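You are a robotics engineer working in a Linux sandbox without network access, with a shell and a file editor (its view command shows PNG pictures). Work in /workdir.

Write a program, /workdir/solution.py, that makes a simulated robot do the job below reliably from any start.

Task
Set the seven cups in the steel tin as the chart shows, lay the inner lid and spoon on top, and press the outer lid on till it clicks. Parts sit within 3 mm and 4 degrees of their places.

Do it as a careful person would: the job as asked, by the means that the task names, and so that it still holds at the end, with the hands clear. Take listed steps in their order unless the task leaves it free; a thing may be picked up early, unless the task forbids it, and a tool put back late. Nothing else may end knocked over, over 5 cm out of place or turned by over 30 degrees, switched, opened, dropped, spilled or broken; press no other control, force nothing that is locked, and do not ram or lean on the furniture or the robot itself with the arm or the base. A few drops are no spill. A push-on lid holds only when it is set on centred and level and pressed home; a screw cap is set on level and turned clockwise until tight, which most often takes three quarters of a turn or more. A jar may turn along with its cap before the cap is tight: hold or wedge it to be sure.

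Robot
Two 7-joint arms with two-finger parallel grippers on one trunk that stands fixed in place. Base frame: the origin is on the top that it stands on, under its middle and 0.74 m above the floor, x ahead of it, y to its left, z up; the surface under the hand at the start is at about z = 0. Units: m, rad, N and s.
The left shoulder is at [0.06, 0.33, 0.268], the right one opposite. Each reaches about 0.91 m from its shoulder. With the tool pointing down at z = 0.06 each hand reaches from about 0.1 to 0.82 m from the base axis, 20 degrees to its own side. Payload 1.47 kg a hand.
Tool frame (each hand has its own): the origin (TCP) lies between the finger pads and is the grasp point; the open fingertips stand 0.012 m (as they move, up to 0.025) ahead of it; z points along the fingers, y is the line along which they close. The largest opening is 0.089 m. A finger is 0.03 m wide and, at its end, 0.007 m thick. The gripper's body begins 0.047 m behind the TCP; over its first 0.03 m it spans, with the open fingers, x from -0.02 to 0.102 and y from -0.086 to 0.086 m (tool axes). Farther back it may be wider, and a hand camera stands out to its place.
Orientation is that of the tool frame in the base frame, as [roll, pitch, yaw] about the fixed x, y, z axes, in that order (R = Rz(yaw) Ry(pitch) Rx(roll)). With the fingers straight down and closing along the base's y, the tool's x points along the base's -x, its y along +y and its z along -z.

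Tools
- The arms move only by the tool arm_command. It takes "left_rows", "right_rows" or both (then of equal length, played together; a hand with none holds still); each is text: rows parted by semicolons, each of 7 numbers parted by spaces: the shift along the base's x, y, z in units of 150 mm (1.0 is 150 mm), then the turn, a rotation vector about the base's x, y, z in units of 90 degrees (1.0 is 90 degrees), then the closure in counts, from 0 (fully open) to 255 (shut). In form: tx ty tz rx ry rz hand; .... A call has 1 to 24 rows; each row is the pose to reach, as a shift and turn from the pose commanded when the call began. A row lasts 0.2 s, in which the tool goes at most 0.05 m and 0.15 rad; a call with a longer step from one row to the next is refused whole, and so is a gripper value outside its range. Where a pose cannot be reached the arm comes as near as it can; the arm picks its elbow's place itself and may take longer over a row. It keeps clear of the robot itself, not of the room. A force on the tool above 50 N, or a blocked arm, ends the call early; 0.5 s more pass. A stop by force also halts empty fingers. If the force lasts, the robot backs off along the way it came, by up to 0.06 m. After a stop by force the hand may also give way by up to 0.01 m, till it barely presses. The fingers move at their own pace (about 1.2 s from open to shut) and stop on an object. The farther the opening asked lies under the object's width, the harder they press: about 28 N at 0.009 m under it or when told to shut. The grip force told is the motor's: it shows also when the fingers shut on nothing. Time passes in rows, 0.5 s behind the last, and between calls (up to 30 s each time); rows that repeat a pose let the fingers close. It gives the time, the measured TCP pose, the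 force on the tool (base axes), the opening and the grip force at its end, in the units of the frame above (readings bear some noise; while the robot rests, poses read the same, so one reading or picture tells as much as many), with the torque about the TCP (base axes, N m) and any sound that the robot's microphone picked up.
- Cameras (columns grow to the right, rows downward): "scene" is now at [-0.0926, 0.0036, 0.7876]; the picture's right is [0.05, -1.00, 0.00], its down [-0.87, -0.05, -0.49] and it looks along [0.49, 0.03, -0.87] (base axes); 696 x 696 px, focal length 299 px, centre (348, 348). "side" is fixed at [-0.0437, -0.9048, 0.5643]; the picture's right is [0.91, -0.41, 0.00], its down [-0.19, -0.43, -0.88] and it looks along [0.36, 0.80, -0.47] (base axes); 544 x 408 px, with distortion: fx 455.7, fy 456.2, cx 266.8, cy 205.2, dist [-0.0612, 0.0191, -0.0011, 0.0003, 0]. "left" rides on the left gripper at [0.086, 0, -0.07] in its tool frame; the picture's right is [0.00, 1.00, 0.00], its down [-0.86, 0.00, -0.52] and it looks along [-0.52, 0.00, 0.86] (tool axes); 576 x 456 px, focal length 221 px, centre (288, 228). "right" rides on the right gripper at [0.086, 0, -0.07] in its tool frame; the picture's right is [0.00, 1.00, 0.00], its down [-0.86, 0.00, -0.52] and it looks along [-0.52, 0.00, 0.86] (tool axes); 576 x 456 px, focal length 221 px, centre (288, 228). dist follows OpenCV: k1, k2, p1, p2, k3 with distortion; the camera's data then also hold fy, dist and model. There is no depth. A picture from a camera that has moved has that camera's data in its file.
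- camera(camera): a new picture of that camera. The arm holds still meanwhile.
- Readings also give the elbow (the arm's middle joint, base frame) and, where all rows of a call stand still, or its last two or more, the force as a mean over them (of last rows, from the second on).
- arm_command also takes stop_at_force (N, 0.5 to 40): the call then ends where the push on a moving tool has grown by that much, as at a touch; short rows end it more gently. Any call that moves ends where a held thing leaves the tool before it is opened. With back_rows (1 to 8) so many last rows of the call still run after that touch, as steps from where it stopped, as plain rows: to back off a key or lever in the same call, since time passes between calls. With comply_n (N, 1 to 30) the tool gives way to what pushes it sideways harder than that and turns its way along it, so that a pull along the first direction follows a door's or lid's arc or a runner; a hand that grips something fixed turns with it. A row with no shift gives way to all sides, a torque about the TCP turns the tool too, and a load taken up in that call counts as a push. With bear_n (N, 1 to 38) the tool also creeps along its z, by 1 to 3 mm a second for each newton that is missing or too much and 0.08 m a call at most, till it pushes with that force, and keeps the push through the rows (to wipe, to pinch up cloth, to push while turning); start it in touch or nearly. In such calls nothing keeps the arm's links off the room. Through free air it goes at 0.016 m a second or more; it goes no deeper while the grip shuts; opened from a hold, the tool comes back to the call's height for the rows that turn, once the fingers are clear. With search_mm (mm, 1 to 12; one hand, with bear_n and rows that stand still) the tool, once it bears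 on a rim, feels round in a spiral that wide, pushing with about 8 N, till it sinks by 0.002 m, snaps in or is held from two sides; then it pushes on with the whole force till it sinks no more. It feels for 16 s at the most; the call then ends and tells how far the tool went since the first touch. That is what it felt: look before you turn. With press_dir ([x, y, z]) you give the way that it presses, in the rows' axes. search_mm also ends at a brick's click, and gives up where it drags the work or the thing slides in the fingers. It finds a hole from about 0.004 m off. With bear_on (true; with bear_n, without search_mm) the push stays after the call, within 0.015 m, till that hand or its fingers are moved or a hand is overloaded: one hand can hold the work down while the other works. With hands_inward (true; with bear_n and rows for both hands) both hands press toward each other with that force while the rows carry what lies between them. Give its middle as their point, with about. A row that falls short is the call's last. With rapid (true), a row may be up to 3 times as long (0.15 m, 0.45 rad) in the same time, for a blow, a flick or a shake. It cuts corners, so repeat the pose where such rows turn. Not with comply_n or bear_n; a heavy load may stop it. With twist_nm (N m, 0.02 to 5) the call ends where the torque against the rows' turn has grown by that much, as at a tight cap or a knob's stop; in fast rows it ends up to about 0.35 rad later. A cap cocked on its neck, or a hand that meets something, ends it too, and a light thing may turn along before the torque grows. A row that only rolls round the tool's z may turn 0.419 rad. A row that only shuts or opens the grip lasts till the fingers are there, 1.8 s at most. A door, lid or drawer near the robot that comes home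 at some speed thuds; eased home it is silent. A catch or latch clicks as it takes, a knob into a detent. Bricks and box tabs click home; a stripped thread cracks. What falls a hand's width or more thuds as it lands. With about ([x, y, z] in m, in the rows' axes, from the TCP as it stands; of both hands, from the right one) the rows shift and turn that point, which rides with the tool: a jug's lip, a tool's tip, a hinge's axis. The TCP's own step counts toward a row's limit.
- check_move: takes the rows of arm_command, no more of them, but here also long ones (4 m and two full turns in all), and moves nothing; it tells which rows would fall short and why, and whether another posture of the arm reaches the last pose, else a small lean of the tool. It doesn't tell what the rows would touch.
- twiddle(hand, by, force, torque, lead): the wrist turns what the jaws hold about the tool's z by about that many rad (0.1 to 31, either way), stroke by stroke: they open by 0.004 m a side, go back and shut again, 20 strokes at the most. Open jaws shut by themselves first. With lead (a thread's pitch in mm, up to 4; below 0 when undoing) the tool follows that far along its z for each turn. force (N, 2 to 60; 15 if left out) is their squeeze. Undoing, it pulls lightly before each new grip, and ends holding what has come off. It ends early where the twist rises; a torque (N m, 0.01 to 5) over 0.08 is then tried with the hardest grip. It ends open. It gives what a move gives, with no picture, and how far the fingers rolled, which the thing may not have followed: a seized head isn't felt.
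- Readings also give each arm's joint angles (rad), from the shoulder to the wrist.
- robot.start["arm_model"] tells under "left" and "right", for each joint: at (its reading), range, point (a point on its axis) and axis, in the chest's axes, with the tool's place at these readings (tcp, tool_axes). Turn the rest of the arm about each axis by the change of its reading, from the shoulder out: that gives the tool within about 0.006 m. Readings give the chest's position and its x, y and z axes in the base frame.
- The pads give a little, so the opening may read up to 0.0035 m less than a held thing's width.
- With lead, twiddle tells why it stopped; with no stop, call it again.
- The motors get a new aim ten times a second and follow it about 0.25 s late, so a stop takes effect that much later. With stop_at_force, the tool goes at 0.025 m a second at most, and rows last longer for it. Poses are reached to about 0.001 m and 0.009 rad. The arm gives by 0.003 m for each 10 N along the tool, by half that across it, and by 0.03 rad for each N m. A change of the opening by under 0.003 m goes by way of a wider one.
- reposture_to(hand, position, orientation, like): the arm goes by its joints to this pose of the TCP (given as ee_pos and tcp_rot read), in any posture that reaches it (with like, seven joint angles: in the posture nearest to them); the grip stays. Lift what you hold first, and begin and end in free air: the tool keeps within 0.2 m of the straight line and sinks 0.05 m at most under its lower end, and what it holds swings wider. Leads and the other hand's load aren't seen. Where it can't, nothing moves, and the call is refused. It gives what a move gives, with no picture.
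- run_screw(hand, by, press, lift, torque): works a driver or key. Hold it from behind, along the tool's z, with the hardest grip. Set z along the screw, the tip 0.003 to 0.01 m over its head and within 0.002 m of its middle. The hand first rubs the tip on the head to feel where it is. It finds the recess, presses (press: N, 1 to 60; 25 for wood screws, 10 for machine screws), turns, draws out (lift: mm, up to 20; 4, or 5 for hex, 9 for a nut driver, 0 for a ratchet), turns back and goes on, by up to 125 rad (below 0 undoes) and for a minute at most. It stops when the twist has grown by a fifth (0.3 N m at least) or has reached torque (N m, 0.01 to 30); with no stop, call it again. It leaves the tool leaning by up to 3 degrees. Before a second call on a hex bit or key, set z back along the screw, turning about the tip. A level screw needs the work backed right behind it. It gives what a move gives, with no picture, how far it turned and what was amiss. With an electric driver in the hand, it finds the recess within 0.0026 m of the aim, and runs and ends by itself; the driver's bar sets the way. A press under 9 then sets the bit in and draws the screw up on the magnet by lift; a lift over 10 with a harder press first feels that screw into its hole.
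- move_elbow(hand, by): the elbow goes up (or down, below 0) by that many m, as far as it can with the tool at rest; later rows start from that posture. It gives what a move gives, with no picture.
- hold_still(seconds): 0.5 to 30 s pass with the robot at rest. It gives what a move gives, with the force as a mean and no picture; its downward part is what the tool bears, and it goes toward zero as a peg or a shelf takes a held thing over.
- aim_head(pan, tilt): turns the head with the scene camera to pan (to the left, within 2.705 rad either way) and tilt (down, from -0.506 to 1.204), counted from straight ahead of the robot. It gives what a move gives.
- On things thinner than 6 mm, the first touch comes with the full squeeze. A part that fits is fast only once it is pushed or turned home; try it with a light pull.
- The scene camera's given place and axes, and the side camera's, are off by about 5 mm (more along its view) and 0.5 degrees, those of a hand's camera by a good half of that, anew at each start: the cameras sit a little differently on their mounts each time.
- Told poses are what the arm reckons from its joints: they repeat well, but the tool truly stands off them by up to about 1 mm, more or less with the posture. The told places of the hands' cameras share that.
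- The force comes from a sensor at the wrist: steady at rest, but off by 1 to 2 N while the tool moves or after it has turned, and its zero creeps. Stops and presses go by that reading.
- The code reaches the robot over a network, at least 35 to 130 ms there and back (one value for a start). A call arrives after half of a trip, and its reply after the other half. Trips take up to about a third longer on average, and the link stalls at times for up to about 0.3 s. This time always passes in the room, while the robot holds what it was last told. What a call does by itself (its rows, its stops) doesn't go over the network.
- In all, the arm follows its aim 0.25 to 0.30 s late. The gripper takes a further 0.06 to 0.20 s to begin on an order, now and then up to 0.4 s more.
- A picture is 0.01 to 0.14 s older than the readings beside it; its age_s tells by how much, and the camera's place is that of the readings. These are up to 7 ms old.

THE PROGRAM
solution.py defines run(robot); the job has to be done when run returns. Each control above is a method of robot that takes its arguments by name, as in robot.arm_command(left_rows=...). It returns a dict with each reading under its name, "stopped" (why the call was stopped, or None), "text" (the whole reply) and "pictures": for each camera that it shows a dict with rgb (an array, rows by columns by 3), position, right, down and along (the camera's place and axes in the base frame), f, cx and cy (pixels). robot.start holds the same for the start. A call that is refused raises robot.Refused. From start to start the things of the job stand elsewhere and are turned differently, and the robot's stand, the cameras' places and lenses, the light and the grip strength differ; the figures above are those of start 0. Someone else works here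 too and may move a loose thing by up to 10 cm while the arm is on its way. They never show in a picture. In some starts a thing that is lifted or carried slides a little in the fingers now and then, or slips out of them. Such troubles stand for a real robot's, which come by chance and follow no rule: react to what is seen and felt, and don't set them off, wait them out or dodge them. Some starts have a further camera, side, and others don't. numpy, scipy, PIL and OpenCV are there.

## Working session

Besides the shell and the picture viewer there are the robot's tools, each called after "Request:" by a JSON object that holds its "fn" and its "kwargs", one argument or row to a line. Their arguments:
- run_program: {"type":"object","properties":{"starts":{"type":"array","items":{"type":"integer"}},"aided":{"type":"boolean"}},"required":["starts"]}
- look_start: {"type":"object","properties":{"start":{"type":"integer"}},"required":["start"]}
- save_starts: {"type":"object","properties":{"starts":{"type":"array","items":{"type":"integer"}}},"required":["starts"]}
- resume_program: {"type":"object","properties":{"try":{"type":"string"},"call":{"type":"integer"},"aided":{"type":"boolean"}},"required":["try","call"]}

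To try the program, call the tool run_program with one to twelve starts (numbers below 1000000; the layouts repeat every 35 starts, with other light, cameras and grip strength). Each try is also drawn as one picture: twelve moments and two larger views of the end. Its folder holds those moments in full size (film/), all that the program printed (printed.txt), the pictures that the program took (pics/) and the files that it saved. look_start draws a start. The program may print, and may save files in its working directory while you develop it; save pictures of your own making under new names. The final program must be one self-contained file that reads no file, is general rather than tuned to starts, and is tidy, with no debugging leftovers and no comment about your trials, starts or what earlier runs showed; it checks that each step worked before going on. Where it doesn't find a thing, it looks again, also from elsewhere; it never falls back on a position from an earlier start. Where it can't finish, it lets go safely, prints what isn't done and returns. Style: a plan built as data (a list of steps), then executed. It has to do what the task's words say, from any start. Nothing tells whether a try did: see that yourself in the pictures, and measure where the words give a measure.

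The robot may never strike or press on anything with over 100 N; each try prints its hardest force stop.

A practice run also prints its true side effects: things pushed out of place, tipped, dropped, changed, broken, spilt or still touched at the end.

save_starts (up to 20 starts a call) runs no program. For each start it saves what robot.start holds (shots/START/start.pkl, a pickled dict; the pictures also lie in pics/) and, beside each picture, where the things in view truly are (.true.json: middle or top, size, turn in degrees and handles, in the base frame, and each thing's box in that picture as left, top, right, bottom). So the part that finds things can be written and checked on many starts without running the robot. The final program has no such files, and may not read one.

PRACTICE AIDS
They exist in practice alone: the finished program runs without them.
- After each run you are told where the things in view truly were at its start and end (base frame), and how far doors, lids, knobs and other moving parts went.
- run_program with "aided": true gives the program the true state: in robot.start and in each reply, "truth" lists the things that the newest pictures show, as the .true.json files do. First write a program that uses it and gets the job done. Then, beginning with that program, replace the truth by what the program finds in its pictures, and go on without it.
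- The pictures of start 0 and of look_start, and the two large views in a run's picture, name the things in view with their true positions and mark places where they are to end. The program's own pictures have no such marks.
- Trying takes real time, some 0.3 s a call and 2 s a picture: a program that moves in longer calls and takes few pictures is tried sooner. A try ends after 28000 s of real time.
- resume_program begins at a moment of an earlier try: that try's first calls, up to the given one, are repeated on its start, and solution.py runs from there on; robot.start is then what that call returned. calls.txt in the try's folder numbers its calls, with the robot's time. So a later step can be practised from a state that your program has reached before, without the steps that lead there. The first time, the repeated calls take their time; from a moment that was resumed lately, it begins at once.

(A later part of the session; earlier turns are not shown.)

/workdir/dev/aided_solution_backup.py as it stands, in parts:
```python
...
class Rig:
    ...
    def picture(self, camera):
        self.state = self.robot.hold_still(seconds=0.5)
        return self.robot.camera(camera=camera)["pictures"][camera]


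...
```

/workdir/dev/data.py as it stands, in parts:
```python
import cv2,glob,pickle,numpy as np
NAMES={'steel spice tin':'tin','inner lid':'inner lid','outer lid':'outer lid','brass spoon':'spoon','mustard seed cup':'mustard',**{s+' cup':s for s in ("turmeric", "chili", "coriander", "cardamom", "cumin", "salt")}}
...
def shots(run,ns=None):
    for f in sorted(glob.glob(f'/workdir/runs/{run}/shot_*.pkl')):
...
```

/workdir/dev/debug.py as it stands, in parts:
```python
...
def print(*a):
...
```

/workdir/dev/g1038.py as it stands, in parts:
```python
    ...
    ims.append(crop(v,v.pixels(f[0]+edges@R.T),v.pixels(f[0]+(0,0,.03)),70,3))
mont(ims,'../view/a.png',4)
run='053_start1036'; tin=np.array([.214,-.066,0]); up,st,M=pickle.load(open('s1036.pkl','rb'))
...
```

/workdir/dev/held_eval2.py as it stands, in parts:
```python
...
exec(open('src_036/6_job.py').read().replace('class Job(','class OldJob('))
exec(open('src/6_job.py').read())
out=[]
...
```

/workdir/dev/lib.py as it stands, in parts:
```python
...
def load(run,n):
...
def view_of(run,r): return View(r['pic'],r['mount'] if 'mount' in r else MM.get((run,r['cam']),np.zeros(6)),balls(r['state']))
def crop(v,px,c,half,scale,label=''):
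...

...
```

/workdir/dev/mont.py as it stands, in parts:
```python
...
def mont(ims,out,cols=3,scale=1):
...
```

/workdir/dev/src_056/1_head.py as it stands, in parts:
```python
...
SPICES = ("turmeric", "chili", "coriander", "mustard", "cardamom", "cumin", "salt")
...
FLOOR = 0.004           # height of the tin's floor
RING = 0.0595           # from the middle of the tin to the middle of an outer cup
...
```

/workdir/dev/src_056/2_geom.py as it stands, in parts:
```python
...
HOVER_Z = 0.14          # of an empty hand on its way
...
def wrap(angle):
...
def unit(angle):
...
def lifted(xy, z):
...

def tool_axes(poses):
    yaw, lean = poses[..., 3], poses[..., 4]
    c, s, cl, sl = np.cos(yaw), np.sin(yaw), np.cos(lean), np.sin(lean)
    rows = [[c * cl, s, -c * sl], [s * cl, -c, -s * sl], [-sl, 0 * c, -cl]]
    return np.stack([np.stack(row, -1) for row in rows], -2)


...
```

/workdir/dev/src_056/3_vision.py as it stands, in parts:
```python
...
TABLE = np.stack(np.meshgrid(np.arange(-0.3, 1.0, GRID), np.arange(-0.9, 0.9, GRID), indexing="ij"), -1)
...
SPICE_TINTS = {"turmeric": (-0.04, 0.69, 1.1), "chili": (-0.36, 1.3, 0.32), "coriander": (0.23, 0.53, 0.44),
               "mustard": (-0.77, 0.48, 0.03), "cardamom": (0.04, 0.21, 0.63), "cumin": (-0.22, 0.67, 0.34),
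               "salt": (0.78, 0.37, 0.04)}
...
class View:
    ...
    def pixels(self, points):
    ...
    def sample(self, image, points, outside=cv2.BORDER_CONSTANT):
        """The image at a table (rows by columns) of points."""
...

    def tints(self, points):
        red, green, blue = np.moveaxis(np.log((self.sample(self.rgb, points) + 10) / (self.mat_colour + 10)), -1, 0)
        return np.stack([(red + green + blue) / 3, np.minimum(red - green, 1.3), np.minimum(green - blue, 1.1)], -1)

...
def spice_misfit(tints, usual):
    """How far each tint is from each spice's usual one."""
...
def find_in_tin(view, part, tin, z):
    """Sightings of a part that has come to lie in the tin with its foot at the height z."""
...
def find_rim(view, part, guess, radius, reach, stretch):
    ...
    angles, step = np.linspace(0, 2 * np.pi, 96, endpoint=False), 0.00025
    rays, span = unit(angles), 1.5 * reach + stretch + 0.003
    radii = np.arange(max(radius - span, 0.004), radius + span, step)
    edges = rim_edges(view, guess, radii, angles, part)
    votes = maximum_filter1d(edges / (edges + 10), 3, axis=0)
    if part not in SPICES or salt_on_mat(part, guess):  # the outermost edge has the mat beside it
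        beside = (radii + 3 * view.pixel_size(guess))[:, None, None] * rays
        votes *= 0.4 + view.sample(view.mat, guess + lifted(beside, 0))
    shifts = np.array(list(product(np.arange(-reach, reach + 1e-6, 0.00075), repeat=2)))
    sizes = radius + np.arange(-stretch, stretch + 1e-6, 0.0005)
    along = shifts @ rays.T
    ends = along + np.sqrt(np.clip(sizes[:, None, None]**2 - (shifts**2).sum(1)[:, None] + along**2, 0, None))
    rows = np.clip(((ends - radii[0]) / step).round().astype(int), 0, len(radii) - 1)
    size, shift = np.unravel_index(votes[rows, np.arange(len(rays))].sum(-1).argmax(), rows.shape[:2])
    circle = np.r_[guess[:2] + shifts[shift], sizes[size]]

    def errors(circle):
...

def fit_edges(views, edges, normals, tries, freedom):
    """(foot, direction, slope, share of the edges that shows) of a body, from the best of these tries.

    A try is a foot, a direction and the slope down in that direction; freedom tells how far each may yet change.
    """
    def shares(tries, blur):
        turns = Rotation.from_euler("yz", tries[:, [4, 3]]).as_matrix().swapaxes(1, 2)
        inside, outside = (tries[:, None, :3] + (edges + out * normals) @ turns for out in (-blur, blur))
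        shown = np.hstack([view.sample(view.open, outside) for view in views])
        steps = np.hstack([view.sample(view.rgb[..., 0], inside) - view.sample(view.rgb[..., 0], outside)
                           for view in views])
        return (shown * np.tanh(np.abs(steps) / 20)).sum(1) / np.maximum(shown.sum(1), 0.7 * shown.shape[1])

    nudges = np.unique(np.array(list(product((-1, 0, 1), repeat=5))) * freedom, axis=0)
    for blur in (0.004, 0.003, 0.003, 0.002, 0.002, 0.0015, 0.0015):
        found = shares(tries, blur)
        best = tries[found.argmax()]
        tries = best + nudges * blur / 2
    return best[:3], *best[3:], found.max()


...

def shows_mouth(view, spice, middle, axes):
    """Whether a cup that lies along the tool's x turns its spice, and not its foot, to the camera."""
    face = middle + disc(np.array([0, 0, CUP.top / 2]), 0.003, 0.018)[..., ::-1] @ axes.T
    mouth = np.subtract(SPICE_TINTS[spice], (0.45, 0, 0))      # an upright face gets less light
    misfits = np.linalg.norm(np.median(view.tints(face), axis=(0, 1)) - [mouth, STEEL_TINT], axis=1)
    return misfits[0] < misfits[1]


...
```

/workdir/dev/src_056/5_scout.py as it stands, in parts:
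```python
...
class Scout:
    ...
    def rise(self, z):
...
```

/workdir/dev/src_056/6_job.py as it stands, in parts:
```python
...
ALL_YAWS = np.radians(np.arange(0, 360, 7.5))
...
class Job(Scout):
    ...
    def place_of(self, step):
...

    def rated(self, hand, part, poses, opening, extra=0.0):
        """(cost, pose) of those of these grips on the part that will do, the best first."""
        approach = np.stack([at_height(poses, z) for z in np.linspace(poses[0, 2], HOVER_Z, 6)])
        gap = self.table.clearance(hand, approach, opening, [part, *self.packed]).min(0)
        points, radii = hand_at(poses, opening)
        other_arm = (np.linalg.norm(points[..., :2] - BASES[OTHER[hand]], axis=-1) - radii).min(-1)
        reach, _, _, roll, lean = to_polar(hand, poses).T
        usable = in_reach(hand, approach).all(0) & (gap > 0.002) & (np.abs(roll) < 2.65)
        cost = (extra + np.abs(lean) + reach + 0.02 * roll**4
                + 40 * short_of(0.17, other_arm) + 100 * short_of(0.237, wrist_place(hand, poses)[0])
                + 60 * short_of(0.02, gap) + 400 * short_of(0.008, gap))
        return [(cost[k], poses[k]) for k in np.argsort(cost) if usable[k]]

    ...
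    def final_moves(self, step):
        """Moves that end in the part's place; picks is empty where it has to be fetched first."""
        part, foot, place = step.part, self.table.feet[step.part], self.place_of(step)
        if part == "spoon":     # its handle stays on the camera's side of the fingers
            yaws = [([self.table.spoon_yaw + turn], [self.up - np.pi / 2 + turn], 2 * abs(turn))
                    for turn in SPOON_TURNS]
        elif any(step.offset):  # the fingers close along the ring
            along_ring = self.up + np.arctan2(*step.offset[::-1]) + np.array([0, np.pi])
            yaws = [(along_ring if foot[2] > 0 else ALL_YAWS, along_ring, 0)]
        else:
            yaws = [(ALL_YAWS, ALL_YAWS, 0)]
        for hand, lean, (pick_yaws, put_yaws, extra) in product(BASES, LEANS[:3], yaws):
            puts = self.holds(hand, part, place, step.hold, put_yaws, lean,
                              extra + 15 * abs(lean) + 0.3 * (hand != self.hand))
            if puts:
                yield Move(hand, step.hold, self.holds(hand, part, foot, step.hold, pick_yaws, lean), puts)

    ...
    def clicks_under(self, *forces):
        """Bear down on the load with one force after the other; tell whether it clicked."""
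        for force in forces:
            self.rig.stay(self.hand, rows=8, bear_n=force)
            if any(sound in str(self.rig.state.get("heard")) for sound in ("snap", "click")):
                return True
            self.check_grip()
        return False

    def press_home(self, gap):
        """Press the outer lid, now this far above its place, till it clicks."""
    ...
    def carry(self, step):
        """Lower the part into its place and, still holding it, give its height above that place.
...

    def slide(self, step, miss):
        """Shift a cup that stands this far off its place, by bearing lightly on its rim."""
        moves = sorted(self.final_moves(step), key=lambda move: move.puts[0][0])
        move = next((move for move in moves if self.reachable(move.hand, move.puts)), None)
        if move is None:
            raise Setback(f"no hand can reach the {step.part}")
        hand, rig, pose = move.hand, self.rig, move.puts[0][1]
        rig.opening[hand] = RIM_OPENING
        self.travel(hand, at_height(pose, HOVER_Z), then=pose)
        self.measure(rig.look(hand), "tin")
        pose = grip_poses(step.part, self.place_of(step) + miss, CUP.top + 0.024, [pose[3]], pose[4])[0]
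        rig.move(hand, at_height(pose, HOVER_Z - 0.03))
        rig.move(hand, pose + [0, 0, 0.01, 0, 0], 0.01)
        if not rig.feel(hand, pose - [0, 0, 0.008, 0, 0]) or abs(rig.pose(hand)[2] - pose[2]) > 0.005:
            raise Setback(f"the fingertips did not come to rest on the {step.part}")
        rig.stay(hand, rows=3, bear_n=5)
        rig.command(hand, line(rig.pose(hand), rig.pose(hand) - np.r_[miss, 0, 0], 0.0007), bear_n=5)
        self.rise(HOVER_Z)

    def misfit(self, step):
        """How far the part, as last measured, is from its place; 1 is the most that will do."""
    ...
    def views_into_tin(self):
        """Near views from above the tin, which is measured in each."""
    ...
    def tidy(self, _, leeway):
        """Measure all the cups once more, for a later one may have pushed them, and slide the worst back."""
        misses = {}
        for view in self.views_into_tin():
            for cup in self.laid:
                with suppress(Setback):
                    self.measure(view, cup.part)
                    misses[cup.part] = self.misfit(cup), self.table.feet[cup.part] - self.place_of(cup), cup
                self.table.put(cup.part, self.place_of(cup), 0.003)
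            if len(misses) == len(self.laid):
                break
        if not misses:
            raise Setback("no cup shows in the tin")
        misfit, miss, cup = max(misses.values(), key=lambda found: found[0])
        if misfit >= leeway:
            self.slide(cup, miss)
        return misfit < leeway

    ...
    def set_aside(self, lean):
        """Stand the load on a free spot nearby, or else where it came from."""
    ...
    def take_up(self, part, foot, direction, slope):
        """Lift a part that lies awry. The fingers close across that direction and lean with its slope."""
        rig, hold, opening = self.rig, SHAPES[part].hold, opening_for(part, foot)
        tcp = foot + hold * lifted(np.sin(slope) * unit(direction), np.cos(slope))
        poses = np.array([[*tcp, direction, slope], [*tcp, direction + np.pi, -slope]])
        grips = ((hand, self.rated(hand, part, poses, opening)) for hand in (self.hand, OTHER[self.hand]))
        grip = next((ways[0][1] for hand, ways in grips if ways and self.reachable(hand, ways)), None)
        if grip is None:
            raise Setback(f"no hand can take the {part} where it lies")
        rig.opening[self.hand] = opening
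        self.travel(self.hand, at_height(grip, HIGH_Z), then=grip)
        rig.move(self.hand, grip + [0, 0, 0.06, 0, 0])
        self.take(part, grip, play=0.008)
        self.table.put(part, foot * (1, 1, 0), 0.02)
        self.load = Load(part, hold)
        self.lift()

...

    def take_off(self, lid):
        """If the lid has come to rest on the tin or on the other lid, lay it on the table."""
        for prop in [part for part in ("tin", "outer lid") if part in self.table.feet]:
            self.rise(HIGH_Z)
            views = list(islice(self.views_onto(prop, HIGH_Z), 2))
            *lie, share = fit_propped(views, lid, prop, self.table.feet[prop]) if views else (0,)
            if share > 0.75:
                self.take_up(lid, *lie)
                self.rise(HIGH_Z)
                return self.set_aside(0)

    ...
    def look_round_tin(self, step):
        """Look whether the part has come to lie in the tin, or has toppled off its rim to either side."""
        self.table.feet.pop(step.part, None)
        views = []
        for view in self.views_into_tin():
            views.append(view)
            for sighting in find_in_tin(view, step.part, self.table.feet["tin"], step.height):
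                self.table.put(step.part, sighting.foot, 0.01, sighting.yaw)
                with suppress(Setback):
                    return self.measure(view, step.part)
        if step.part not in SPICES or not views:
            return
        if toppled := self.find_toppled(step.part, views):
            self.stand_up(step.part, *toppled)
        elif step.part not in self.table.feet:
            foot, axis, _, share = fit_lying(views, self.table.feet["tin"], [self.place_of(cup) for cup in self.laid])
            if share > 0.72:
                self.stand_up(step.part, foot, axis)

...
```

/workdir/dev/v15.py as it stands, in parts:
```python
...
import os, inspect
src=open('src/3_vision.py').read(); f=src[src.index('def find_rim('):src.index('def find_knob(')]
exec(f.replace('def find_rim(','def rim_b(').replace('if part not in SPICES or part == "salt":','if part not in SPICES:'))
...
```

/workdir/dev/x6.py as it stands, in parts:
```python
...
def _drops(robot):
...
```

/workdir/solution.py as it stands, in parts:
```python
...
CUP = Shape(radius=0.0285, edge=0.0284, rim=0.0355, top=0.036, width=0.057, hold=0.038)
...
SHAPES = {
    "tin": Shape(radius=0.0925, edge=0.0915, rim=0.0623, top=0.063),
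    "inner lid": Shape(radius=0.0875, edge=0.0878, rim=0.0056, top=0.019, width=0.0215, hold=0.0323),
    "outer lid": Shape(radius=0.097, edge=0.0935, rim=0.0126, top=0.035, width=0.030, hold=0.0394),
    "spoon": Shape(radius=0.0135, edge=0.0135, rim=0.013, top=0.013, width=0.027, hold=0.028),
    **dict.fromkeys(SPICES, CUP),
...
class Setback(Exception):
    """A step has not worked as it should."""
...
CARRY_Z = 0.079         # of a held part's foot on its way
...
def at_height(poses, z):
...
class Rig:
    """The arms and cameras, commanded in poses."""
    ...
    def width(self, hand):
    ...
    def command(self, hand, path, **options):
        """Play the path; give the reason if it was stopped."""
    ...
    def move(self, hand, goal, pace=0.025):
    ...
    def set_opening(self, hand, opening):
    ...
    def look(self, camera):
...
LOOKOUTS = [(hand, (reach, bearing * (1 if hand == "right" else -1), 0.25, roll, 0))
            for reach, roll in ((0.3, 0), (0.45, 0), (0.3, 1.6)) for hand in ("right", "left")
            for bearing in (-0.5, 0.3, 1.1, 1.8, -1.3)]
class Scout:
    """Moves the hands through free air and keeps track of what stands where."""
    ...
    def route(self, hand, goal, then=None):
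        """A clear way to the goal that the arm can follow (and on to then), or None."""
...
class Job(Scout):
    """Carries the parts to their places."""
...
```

View /workdir/view/a.png

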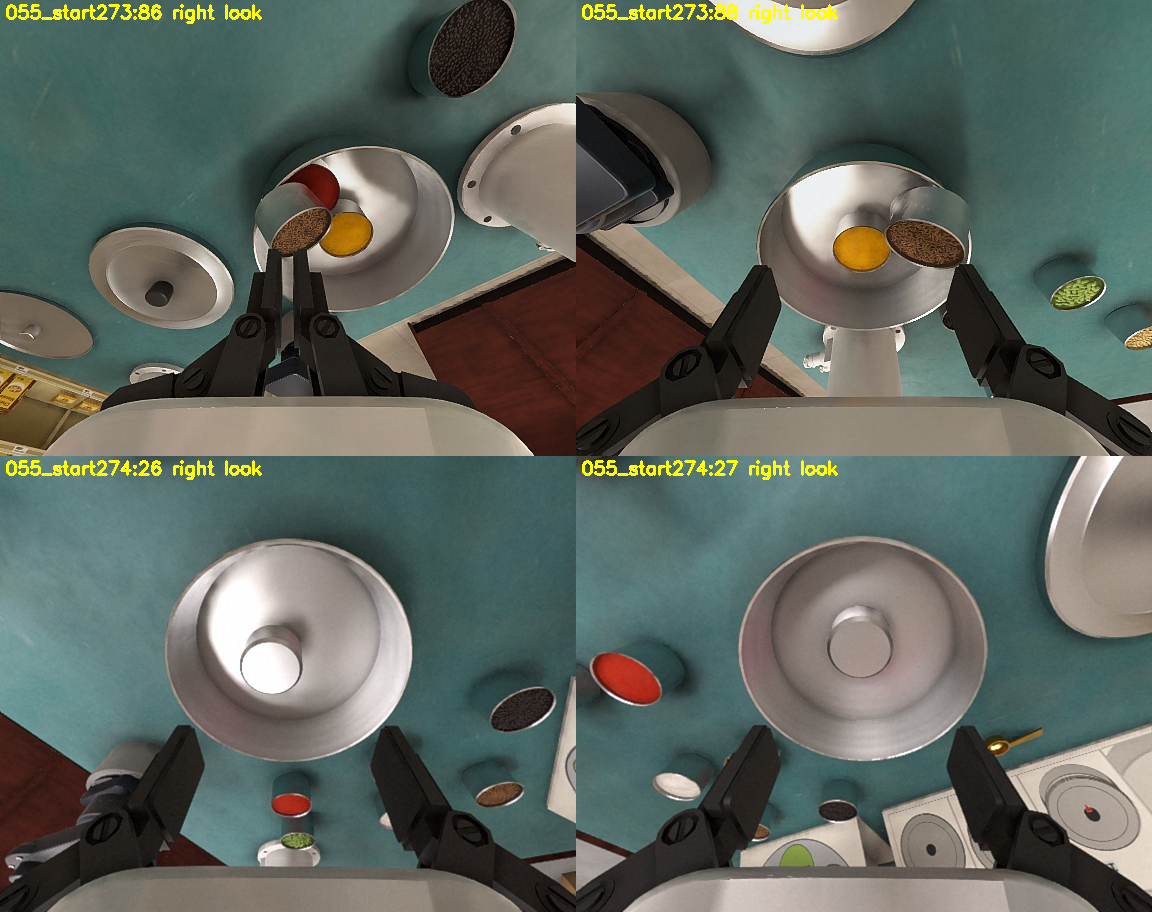

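```bash
cd /workdir/dev; python3 - <<'E'
p='src/3_vision.py'; s=open(p).read()
def rep(a,b):
    global s
    assert s.count(a)==1,(a,s.count(a)); s=s.replace(a,b)
rep('''    def tints(self, points):
        red, green, blue = np.moveaxis(np.log((self.sample(self.rgb, points) + 10) / (self.mat_colour + 10)), -1, 0)
''','''    def tints(self, points=None):
        """The tints at these points, or else all over the picture."""
        colours = cv2.GaussianBlur(self.rgb, (0, 0), 1) if points is None else self.sample(self.rgb, points)
        red, green, blue = np.moveaxis(np.log((colours + 10) / (self.mat_colour + 10)), -1, 0)
''')
rep('''def fit_edges(views, edges, normals, tries, freedom):''','''def fit_edges(views, edges, normals, tries, freedom, images=None):''')
rep('''    A try is a foot, a direction and the slope down in that direction; freedom tells how far each may yet change.
    """
''','''    A try is a foot, a direction and the slope down in that direction; freedom tells how far each may yet change.
    The edges are sought in one image for each view, by default its red.
    """
    images = images or [view.rgb[..., 0] for view in views]

''')
rep('''        steps = np.hstack([view.sample(view.rgb[..., 0], inside) - view.sample(view.rgb[..., 0], outside)
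                           for view in views])
''','''        steps = np.hstack([view.sample(image, inside) - view.sample(image, outside)
                           for view, image in zip(views, images)])
''')
rep('''def shows_mouth(''','''def fit_perched(views, spice, tin):
    """The same for a cup that rests mouth up on other cups or on the tin's rim; it is found by its spice."""
    misfits = (spice_misfit(view.tints(), SPICE_TINTS)[..., SPICES.index(spice)] for view in views)
    images = [np.float32(60 * np.exp(-(misfit / 0.4)**2)) for misfit in misfits]
    places = TABLE[np.linalg.norm(TABLE - tin[:2], axis=-1) < 0.09][::3]
    mouths = np.vstack([lifted(places, z) for z in np.arange(0.04, 0.1, 0.005)])
    rays = lifted(unit(np.arange(24) * np.pi / 12), 0)
    likeness = sum(view.sample(image, mouths[:, None] + 0.018 * rays) for view, image in zip(views, images))
    shifts = [(0, 0, 0, 0, 0)] + np.array(list(product(*3 * [(-0.004, 0, 0.004)], np.arange(0, 6.3, 0.5), (0.2, 0.55))))
    tries = np.r_[mouths[likeness.mean(1).argmax()], 0, 0] + shifts
    mouth, direction, slope, share = fit_edges(views, 0.0265 * rays, rays, tries, (1, 1, 1, 80, 40), images)
    return mouth - 0.034 * tilted_axis(direction, slope), direction, slope, share


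def shows_mouth(''')
s=s.replace("shifts = [(0, 0, 0, 0, 0)] + np.array(","shifts = np.array(")
open(p,'w').write(s)

p='src/2_geom.py'; s=open(p).read()
rep('''def tool_axes(poses):''','''def tilted_axis(direction, slope):
    return lifted(np.sin(slope) * unit(direction), np.cos(slope))


def tool_axes(poses):''')
open(p,'w').write(s)

p='src/6_job.py'; s=open(p).read()
rep("tcp = foot + hold * lifted(np.sin(slope) * unit(direction), np.cos(slope))","tcp = foot + hold * tilted_axis(direction, slope)")
rep('''            along_ring = self.up + np.arctan2(*step.offset[::-1]) + np.array([0, np.pi])
            yaws = [(along_ring if foot[2] > 0 else ALL_YAWS, along_ring, 0)]
''','''            pick_yaws, put_yaws = (self.outward(at) + np.array([0, np.pi]) for at in (foot, place))
            yaws = [(pick_yaws if foot[2] > 0 else ALL_YAWS, put_yaws, 0)]
''')
rep('''    def rated(self''','''    def outward(self, foot):
        """The direction from the tin's middle to this place."""
        return np.arctan2(*(foot - self.table.feet["tin"])[1::-1])

    def rated(self''')
rep('''            return True
        if self.carry(step) is not None:
''','''            return True
        if self.misfit(step) > 10 and self.neighbours(step):
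            self.dig_out(step)
        if self.carry(step) is not None:
''')
rep('''    def take_off(self, lid):''','''    def neighbours(self, step):
        """The steps of the outer cups that stand too near to this step's cup for the fingers."""
        foot = self.table.feet[step.part]
        return [cup for cup in self.laid if step.part in SPICES and foot[2] > 0 and any(cup.offset)
                and np.linalg.norm(self.place_of(cup) - foot) < 0.07]

    def dig_out(self, step):
        """Take a cup out of a wrong gap in the ring. It is slid free towards its own, behind any cup in its way."""
        def along_ring(cup, turn):
            return replace(cup, offset=RING * unit(here + way * turn - self.up))

        foot = self.table.feet[step.part]
        here = self.outward(foot)
        way = np.sign(wrap(self.outward(self.place_of(step)) - here))
        ahead = [cup for cup in self.neighbours(step) if way * wrap(self.outward(self.place_of(cup)) - here) > 0]
        for cup in ahead:
            self.slide(along_ring(cup, 1.55), self.place_of(cup))
        freed = along_ring(step, 0.25)
        self.slide(freed, foot)
        self.take_up(step.part, self.place_of(freed), self.outward(self.place_of(freed)), 0)
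        self.set_aside(0)
        for cup in ahead:
            self.slide(cup, self.place_of(along_ring(cup, 1.55)))

    def take_off(self, lid):''')
rep('''    def slide(self, step, miss):
        """Shift a cup that stands this far off its place, by bearing lightly on its rim."""
''','''    def slide(self, step, foot):
        """Shift a cup from there to its place in the tin, by bearing lightly on its rim."""
        miss = foot - self.place_of(step)
''')
rep('''                    misses[cup.part] = self.misfit(cup), self.table.feet[cup.part] - self.place_of(cup), cup
''','''                    misses[cup.part] = self.misfit(cup), self.table.feet[cup.part] - self.place_of(cup), cup
''')
rep('''            self.slide(cup, miss)
''','''            self.slide(cup, self.place_of(cup) + miss)
''')
rep('''        views = []
        for view in self.views_into_tin():
            views.append(view)
            for sighting in find_in_tin(view, step.part, self.table.feet["tin"], step.height):
''','''        views = list(self.views_into_tin())
        if step.part in SPICES and views:
            foot, direction, slope, share = fit_perched(views, step.part, self.table.feet["tin"])
            if share > 0.7 and foot[2] > FLOOR + 0.007:
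                self.take_up(step.part, foot, direction, slope)
                self.rise(HOVER_Z)
                return self.set_aside(0)
        for view in views:
            for sighting in find_in_tin(view, step.part, self.table.feet["tin"], step.height):
''')
open(p,'w').write(s)
E
cat > t_per.py <<'E'
from lib import *
import sys,time
def test(run,ns,part):
    rs=[load(run,k) for k in ns]; vs=[view_of(run,r) for r in rs]; t0=time.time()
    f=fit_perched(vs,part,rs[0]['feet']['tin']); t=[t for r in rs for t in r['truth'] if t['name'].startswith(part)]
    c=f[0]+.018*tilted_axis(f[1],f[2])
    print(run,ns,part,'foot',f[0]*1000,np.degrees(f[1:3]).round(),'share %.2f'%f[3],'err',t and ((c-t[0]['centre'])*1000,t[0]['tilt']),round(time.time()-t0,1))
if __name__=='__main__':
    for r in shots('055_start273',range(86,96)): print(r['cam'],r['state'][r['cam']+'_ee_pos'] if r['cam']!='scene' else '',end='; ')
    print()
    for p in ('cumin','turmeric','chili','salt','mustard','coriander','cardamom'): test('055_start273',[88,89,90],p)
    for p in ('turmeric','salt','mustard','cumin'): test('055_start274',[26,27,28],p)
E
./py t_per.py
```

```text
right [0.21, -0.1344, 0.1603]; scene ; right [0.1592, -0.1117, 0.1399]; right [0.1607, -0.1124, 0.1399]; right [0.2145, -0.146, 0.1402]; right [0.2145, -0.146, 0.1402]; scene ; right [0.1611, -0.1122, 0.1407]; right [0.1601, -0.1119, 0.1396]; right [0.2149, -0.1438, 0.1397]; 
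055_start273 [88, 89, 90] cumin foot [ 206.98 -140.24   41.44] [198.  34.] share 0.48 err (array([ -5.67,  -9.42, -12.71]), 34) 0.6
055_start273 [88, 89, 90] turmeric foot [ 138.3  -153.86    4.76] [116.   1.] share 0.92 err (array([-0.86, -0.54,  0.75]), 0) 0.5
055_start273 [88, 89, 90] chili foot [ 186.75 -147.25    9.65] [339.  13.] share 0.14 err (array([-9.41,  4.3 ,  5.17]), 0) 0.4
055_start273 [88, 89, 90] salt foot [ 124.86 -100.21    6.49] [214.   7.] share 0.25 err (array([-105.92,  458.58,    6.37]), 0) 0.5
055_start273 [88, 89, 90] mustard foot [ 210.06 -212.68   49.93] [257.  11.] share 0.38 err (array([ 0.23, 86.84, 49.57]), 0) 0.5
055_start273 [88, 89, 90] coriander foot [ 189.11 -151.64   10.72] [257.  14.] share 0.30 err (array([-238.87,  296.2 ,   10.21]), 0) 0.4
055_start273 [88, 89, 90] cardamom foot [ 140.98 -153.02    6.56] [194.   3.] share 0.51 err (array([-195.07,  162.73,    6.53]), 0) 0.5
055_start274 [26, 27, 28] turmeric foot [317.65 117.08  66.19] [ 6. 34.] share 0.10 err (array([85.76, 42.1 , 59.04]), 180) 0.5
055_start274 [26, 27, 28] salt foot [309.66  38.51  32.88] [69.  9.] share 0.21 err (array([ 19.63, 266.02,  32.68]), 0) 0.5
055_start274 [26, 27, 28] mustard foot [180.08  47.34  66.25] [158.  40.] share 0.24 err (array([-270.68,  127.66,   62.01]), 0) 0.5
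055_start274 [26, 27, 28] cumin foot [180.04  36.15  22.48] [63. 37.] share 0.13 err (array([-236.08,  268.73,   18.92]), 0) 0.5
```

```bash
cd /workdir/dev; cat > t_lk.py <<'E'
from lib import *
import sys
run=sys.argv[1]; part=sys.argv[2]; ims=[]
for n in sys.argv[3:]:
    r=load(run,int(n)); v=view_of(run,r); t=[t for t in r['truth'] if t['name'].startswith(part)][0]
    c=v.pixels(np.array(t['centre'])); ims.append(crop(v,[],c,70,2.5,n))
    T=v.tints(); d=T-SPICE_TINTS[part]
    for w in (.5,.15):
        m=np.exp(-(np.linalg.norm(d*(w,1,1),axis=-1)/.3)**2)
        u=copy(v); u.picture=dict(rgb=np.repeat((m*255).astype('u1')[...,None],3,2)); ims.append(crop(u,[],c,70,2.5,str(w)))
    print(T[int(c[1])+8,int(c[0])],SPICE_TINTS[part])
mont(ims,'../view/a.png',3)
E
./py t_lk.py 055_start273 cumin 88 89 90
```

```text
[-0.5   0.66  0.36] (-0.22, 0.67, 0.34)
[-0.6   0.64  0.33] (-0.22, 0.67, 0.34)
[0.2  0.29 0.05] (-0.22, 0.67, 0.34)
```

View /workdir/view/a.png

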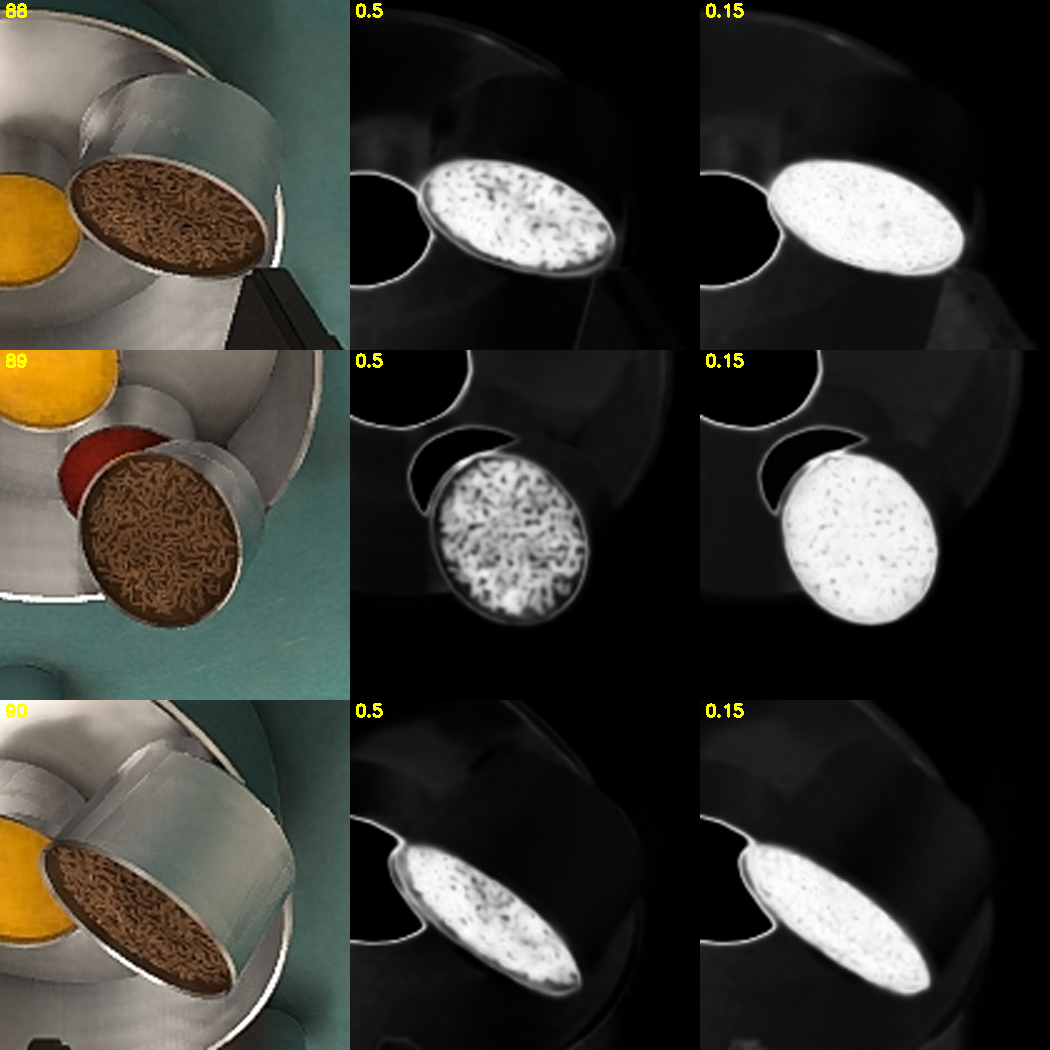

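```bash
cd /workdir/dev; python3 - <<'E'
p='src/3_vision.py'; s=open(p).read()
a=s.index('def fit_perched'); b=s.index('def shows_mouth')
s=s[:a]+'''def fit_perched(views, spice, tin):
    """The same for a cup that rests mouth up on other cups or on the tin's rim; it is found by its spice."""
    misfits = (np.minimum(*(spice_misfit(view.tints() + (shade, 0, 0), SPICE_TINTS) for shade in (0, 0.4)))
               for view in views)
    images = [np.float32(np.interp(misfit[..., SPICES.index(spice)], (0.18, 0.32), (60, 0))) for misfit in misfits]
    places = TABLE[np.linalg.norm(TABLE - tin[:2], axis=-1) < 0.09][::3]
    mouths = np.vstack([lifted(places, z) for z in np.arange(0.04, 0.11, 0.005)])
    likeness = sum(view.sample(cv2.GaussianBlur(image, (0, 0), 14), mouths[:, None])
                   for view, image in zip(views, images))
    shifts = product(*3 * [(-0.005, 0, 0.005)], np.arange(0, 6.3, 0.5), (0.2, 0.55))
    tries = np.r_[mouths[likeness.argmax()], 0, 0] + np.array(list(shifts))
    rays = lifted(unit(np.arange(24) * np.pi / 12), 0)
    mouth, direction, slope, share = fit_edges(views, 0.027 * rays, rays, tries, (1, 1, 1, 80, 40), images)
    return mouth - CUP.rim * tilted_axis(direction, slope), direction, slope, share


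'''+s[b:]
open(p,'w').write(s)
E
./py t_per.py | tail -11
cat > x11.py <<'E'

# ---- harness: let outer cups go above the tin
_truth={}
_v2=Rig.view
def _v3(self,reply,camera):
    v=_v2(self,reply,camera); _truth.update(v.T); return v
Rig.view=_v3
ROUNDS=7; _drops=Counter(); _lower=Job.lower; _rng=[None]
DROP={'cumin':1,'mustard':1,'salt':1,'cardamom':2,'coriander':2}
def _state(p):
    t=_truth[p]; c=np.array(t['centre']); d=c-_truth['tin']['centre']
    return f"at {c*1000} tilt {t['tilt']} r {np.linalg.norm(d[:2])*1000:.0f} dir {np.degrees(np.arctan2(d[1],d[0])):.0f}"
def _lo(self,step,pose):
    p=step.part
    if _drops[p]>=DROP.get(p,0): return _lower(self,step,pose)
    _drops[p]+=1; rig,hand=self.rig,self.hand; tin=self.table.feet['tin'][:2]
    _rng[0]=_rng[0] or np.random.default_rng(int(abs(tin[0])*1e6))
    path=self.route(hand,at_height(pose,CARRY_Z+step.hold))
    if p=='salt' and _rng[0].random()<.5: return _lower(self,step,pose)
    if p in('salt','cardamom') and _drops[p]==1:      # into a wrong gap
        gap=self.place_of(replace(step,offset=RING*.93*unit(np.radians(-60 if p=='cardamom' or _rng[0].random()<.5 else 180))))
        goal=path[-1].copy(); goal[:2]=gap[:2]+_rng[0].normal(0,.003,2); rig.command(hand,path); rig.move(hand,goal)
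    else:
        fine=np.array([(k,*(path[k]+(path[k+1]-path[k])*t)) for k in range(len(path)-1) for t in np.arange(0,1,.1)])
        near=fine[(np.linalg.norm(fine[:,1:3]-tin,axis=1)<.075)&(np.linalg.norm(fine[:,1:3]-path[-1,:2],axis=1)>.012)]
        if not len(near): return _lower(self,step,pose)
        k,*goal=near[_rng[0].integers(len(near))]; rig.command(hand,np.vstack([path[:int(k)+1],goal]))
    rig.set_opening(hand,SHAPES[p].width+.012); self.rise(.16); rig.set_opening(hand,0); rig.look(hand); rig.look('scene')
    print('DROP',p,_drops[p],_state(p)); raise Setback('dropped')
Job.lower=_lo
_fp=fit_perched
def fit_perched(views,part,tin):
    f=_fp(views,part,tin); print('  PERCH',len(views),(f[0]+.018*tilted_axis(*f[1:3]))*1000,np.degrees(f[1:3]).round(),'%.2f'%f[3]); return f
_fl=fit_lying
def fit_lying(views,tin,cups):
    f=_fl(views,tin,cups); print('  LYING',f[0]*1000,np.degrees(f[1:3]).round(),'%.2f'%f[3]); return f
_tu=Job.take_up
def _t(self,part,*a):
    _tu(self,part,*a); print('  TAKEN',self.hand,self.rig.width(self.hand))
Job.take_up=_t
_do=Job.dig_out
def _d(self,step):
    print('  DIG',[c.part for c in self.neighbours(step)]); _do(self,step); print('  DUG')
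Job.dig_out=_d
_se=Scout.search
def _sr(self,found):
    global LOOKOUTS
    if self.packed: LOOKOUTS=LOOKOUTS[:3]
    return _se(self,found)
Scout.search=_sr
_mp=make_plan
def make_plan(chart): return [s for s in _mp(chart) if s.part in (*SPICES,'tin')]
E
cat src/*.py debug.py x11.py > ../solution.py; python3 -c "import ast;ast.parse(open('../solution.py').read())"
```

```text
055_start273 [88, 89, 90] cumin foot [ 212.59 -128.16   56.32] [201.  36.] share 0.92 err (array([-0.35,  2.12,  1.86]), 34) 1.0
055_start273 [88, 89, 90] turmeric foot [ 140.36 -152.46    3.56] [188.   3.] share 0.92 err (array([ 0.29,  0.39, -0.47]), 0) 0.9
055_start273 [88, 89, 90] chili foot [ 157.29 -133.58   38.87] [351.  30.] share 0.07 err (array([-33.73,  17.94,  32.4 ]), 0) 0.8
055_start273 [88, 89, 90] salt foot [118.86 -87.29  15.55] [328.   7.] share 0.29 err (array([-108.17,  471.46,   15.4 ]), 0) 0.7
055_start273 [88, 89, 90] mustard foot [ 142.15 -185.75   80.02] [293.  14.] share 0.10 err (array([-65.15, 113.32,  79.5 ]), 0) 0.7
055_start273 [88, 89, 90] coriander foot [ 212.57 -131.84   48.65] [203.  39.] share 0.57 err (array([-224.86,  315.77,   44.64]), 0) 0.7
055_start273 [88, 89, 90] cardamom foot [ 206.76 -202.74   81.1 ] [290.  14.] share 0.18 err (array([-126.72,  109.07,   80.54]), 0) 0.7
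055_start274 [26, 27, 28] turmeric foot [306.74 135.37  72.7 ] [341.  34.] share 0.06 err (array([74.38, 56.14, 65.56]), 180) 0.8
055_start274 [26, 27, 28] salt foot [297.46  82.93   1.26] [251.  10.] share 0.04 err (array([  5.47, 305.05,   1.  ]), 0) 0.8
055_start274 [26, 27, 28] mustard foot [176.38  64.28  76.55] [165.  31.] share 0.23 err (array([-272.56,  142.67,   73.99]), 0) 0.8
055_start274 [26, 27, 28] cumin foot [305.94 138.5   74.24] [ 0. 32.] share 0.10 err (array([-105.65,  361.5 ,   71.58]), 0) 0.9
```

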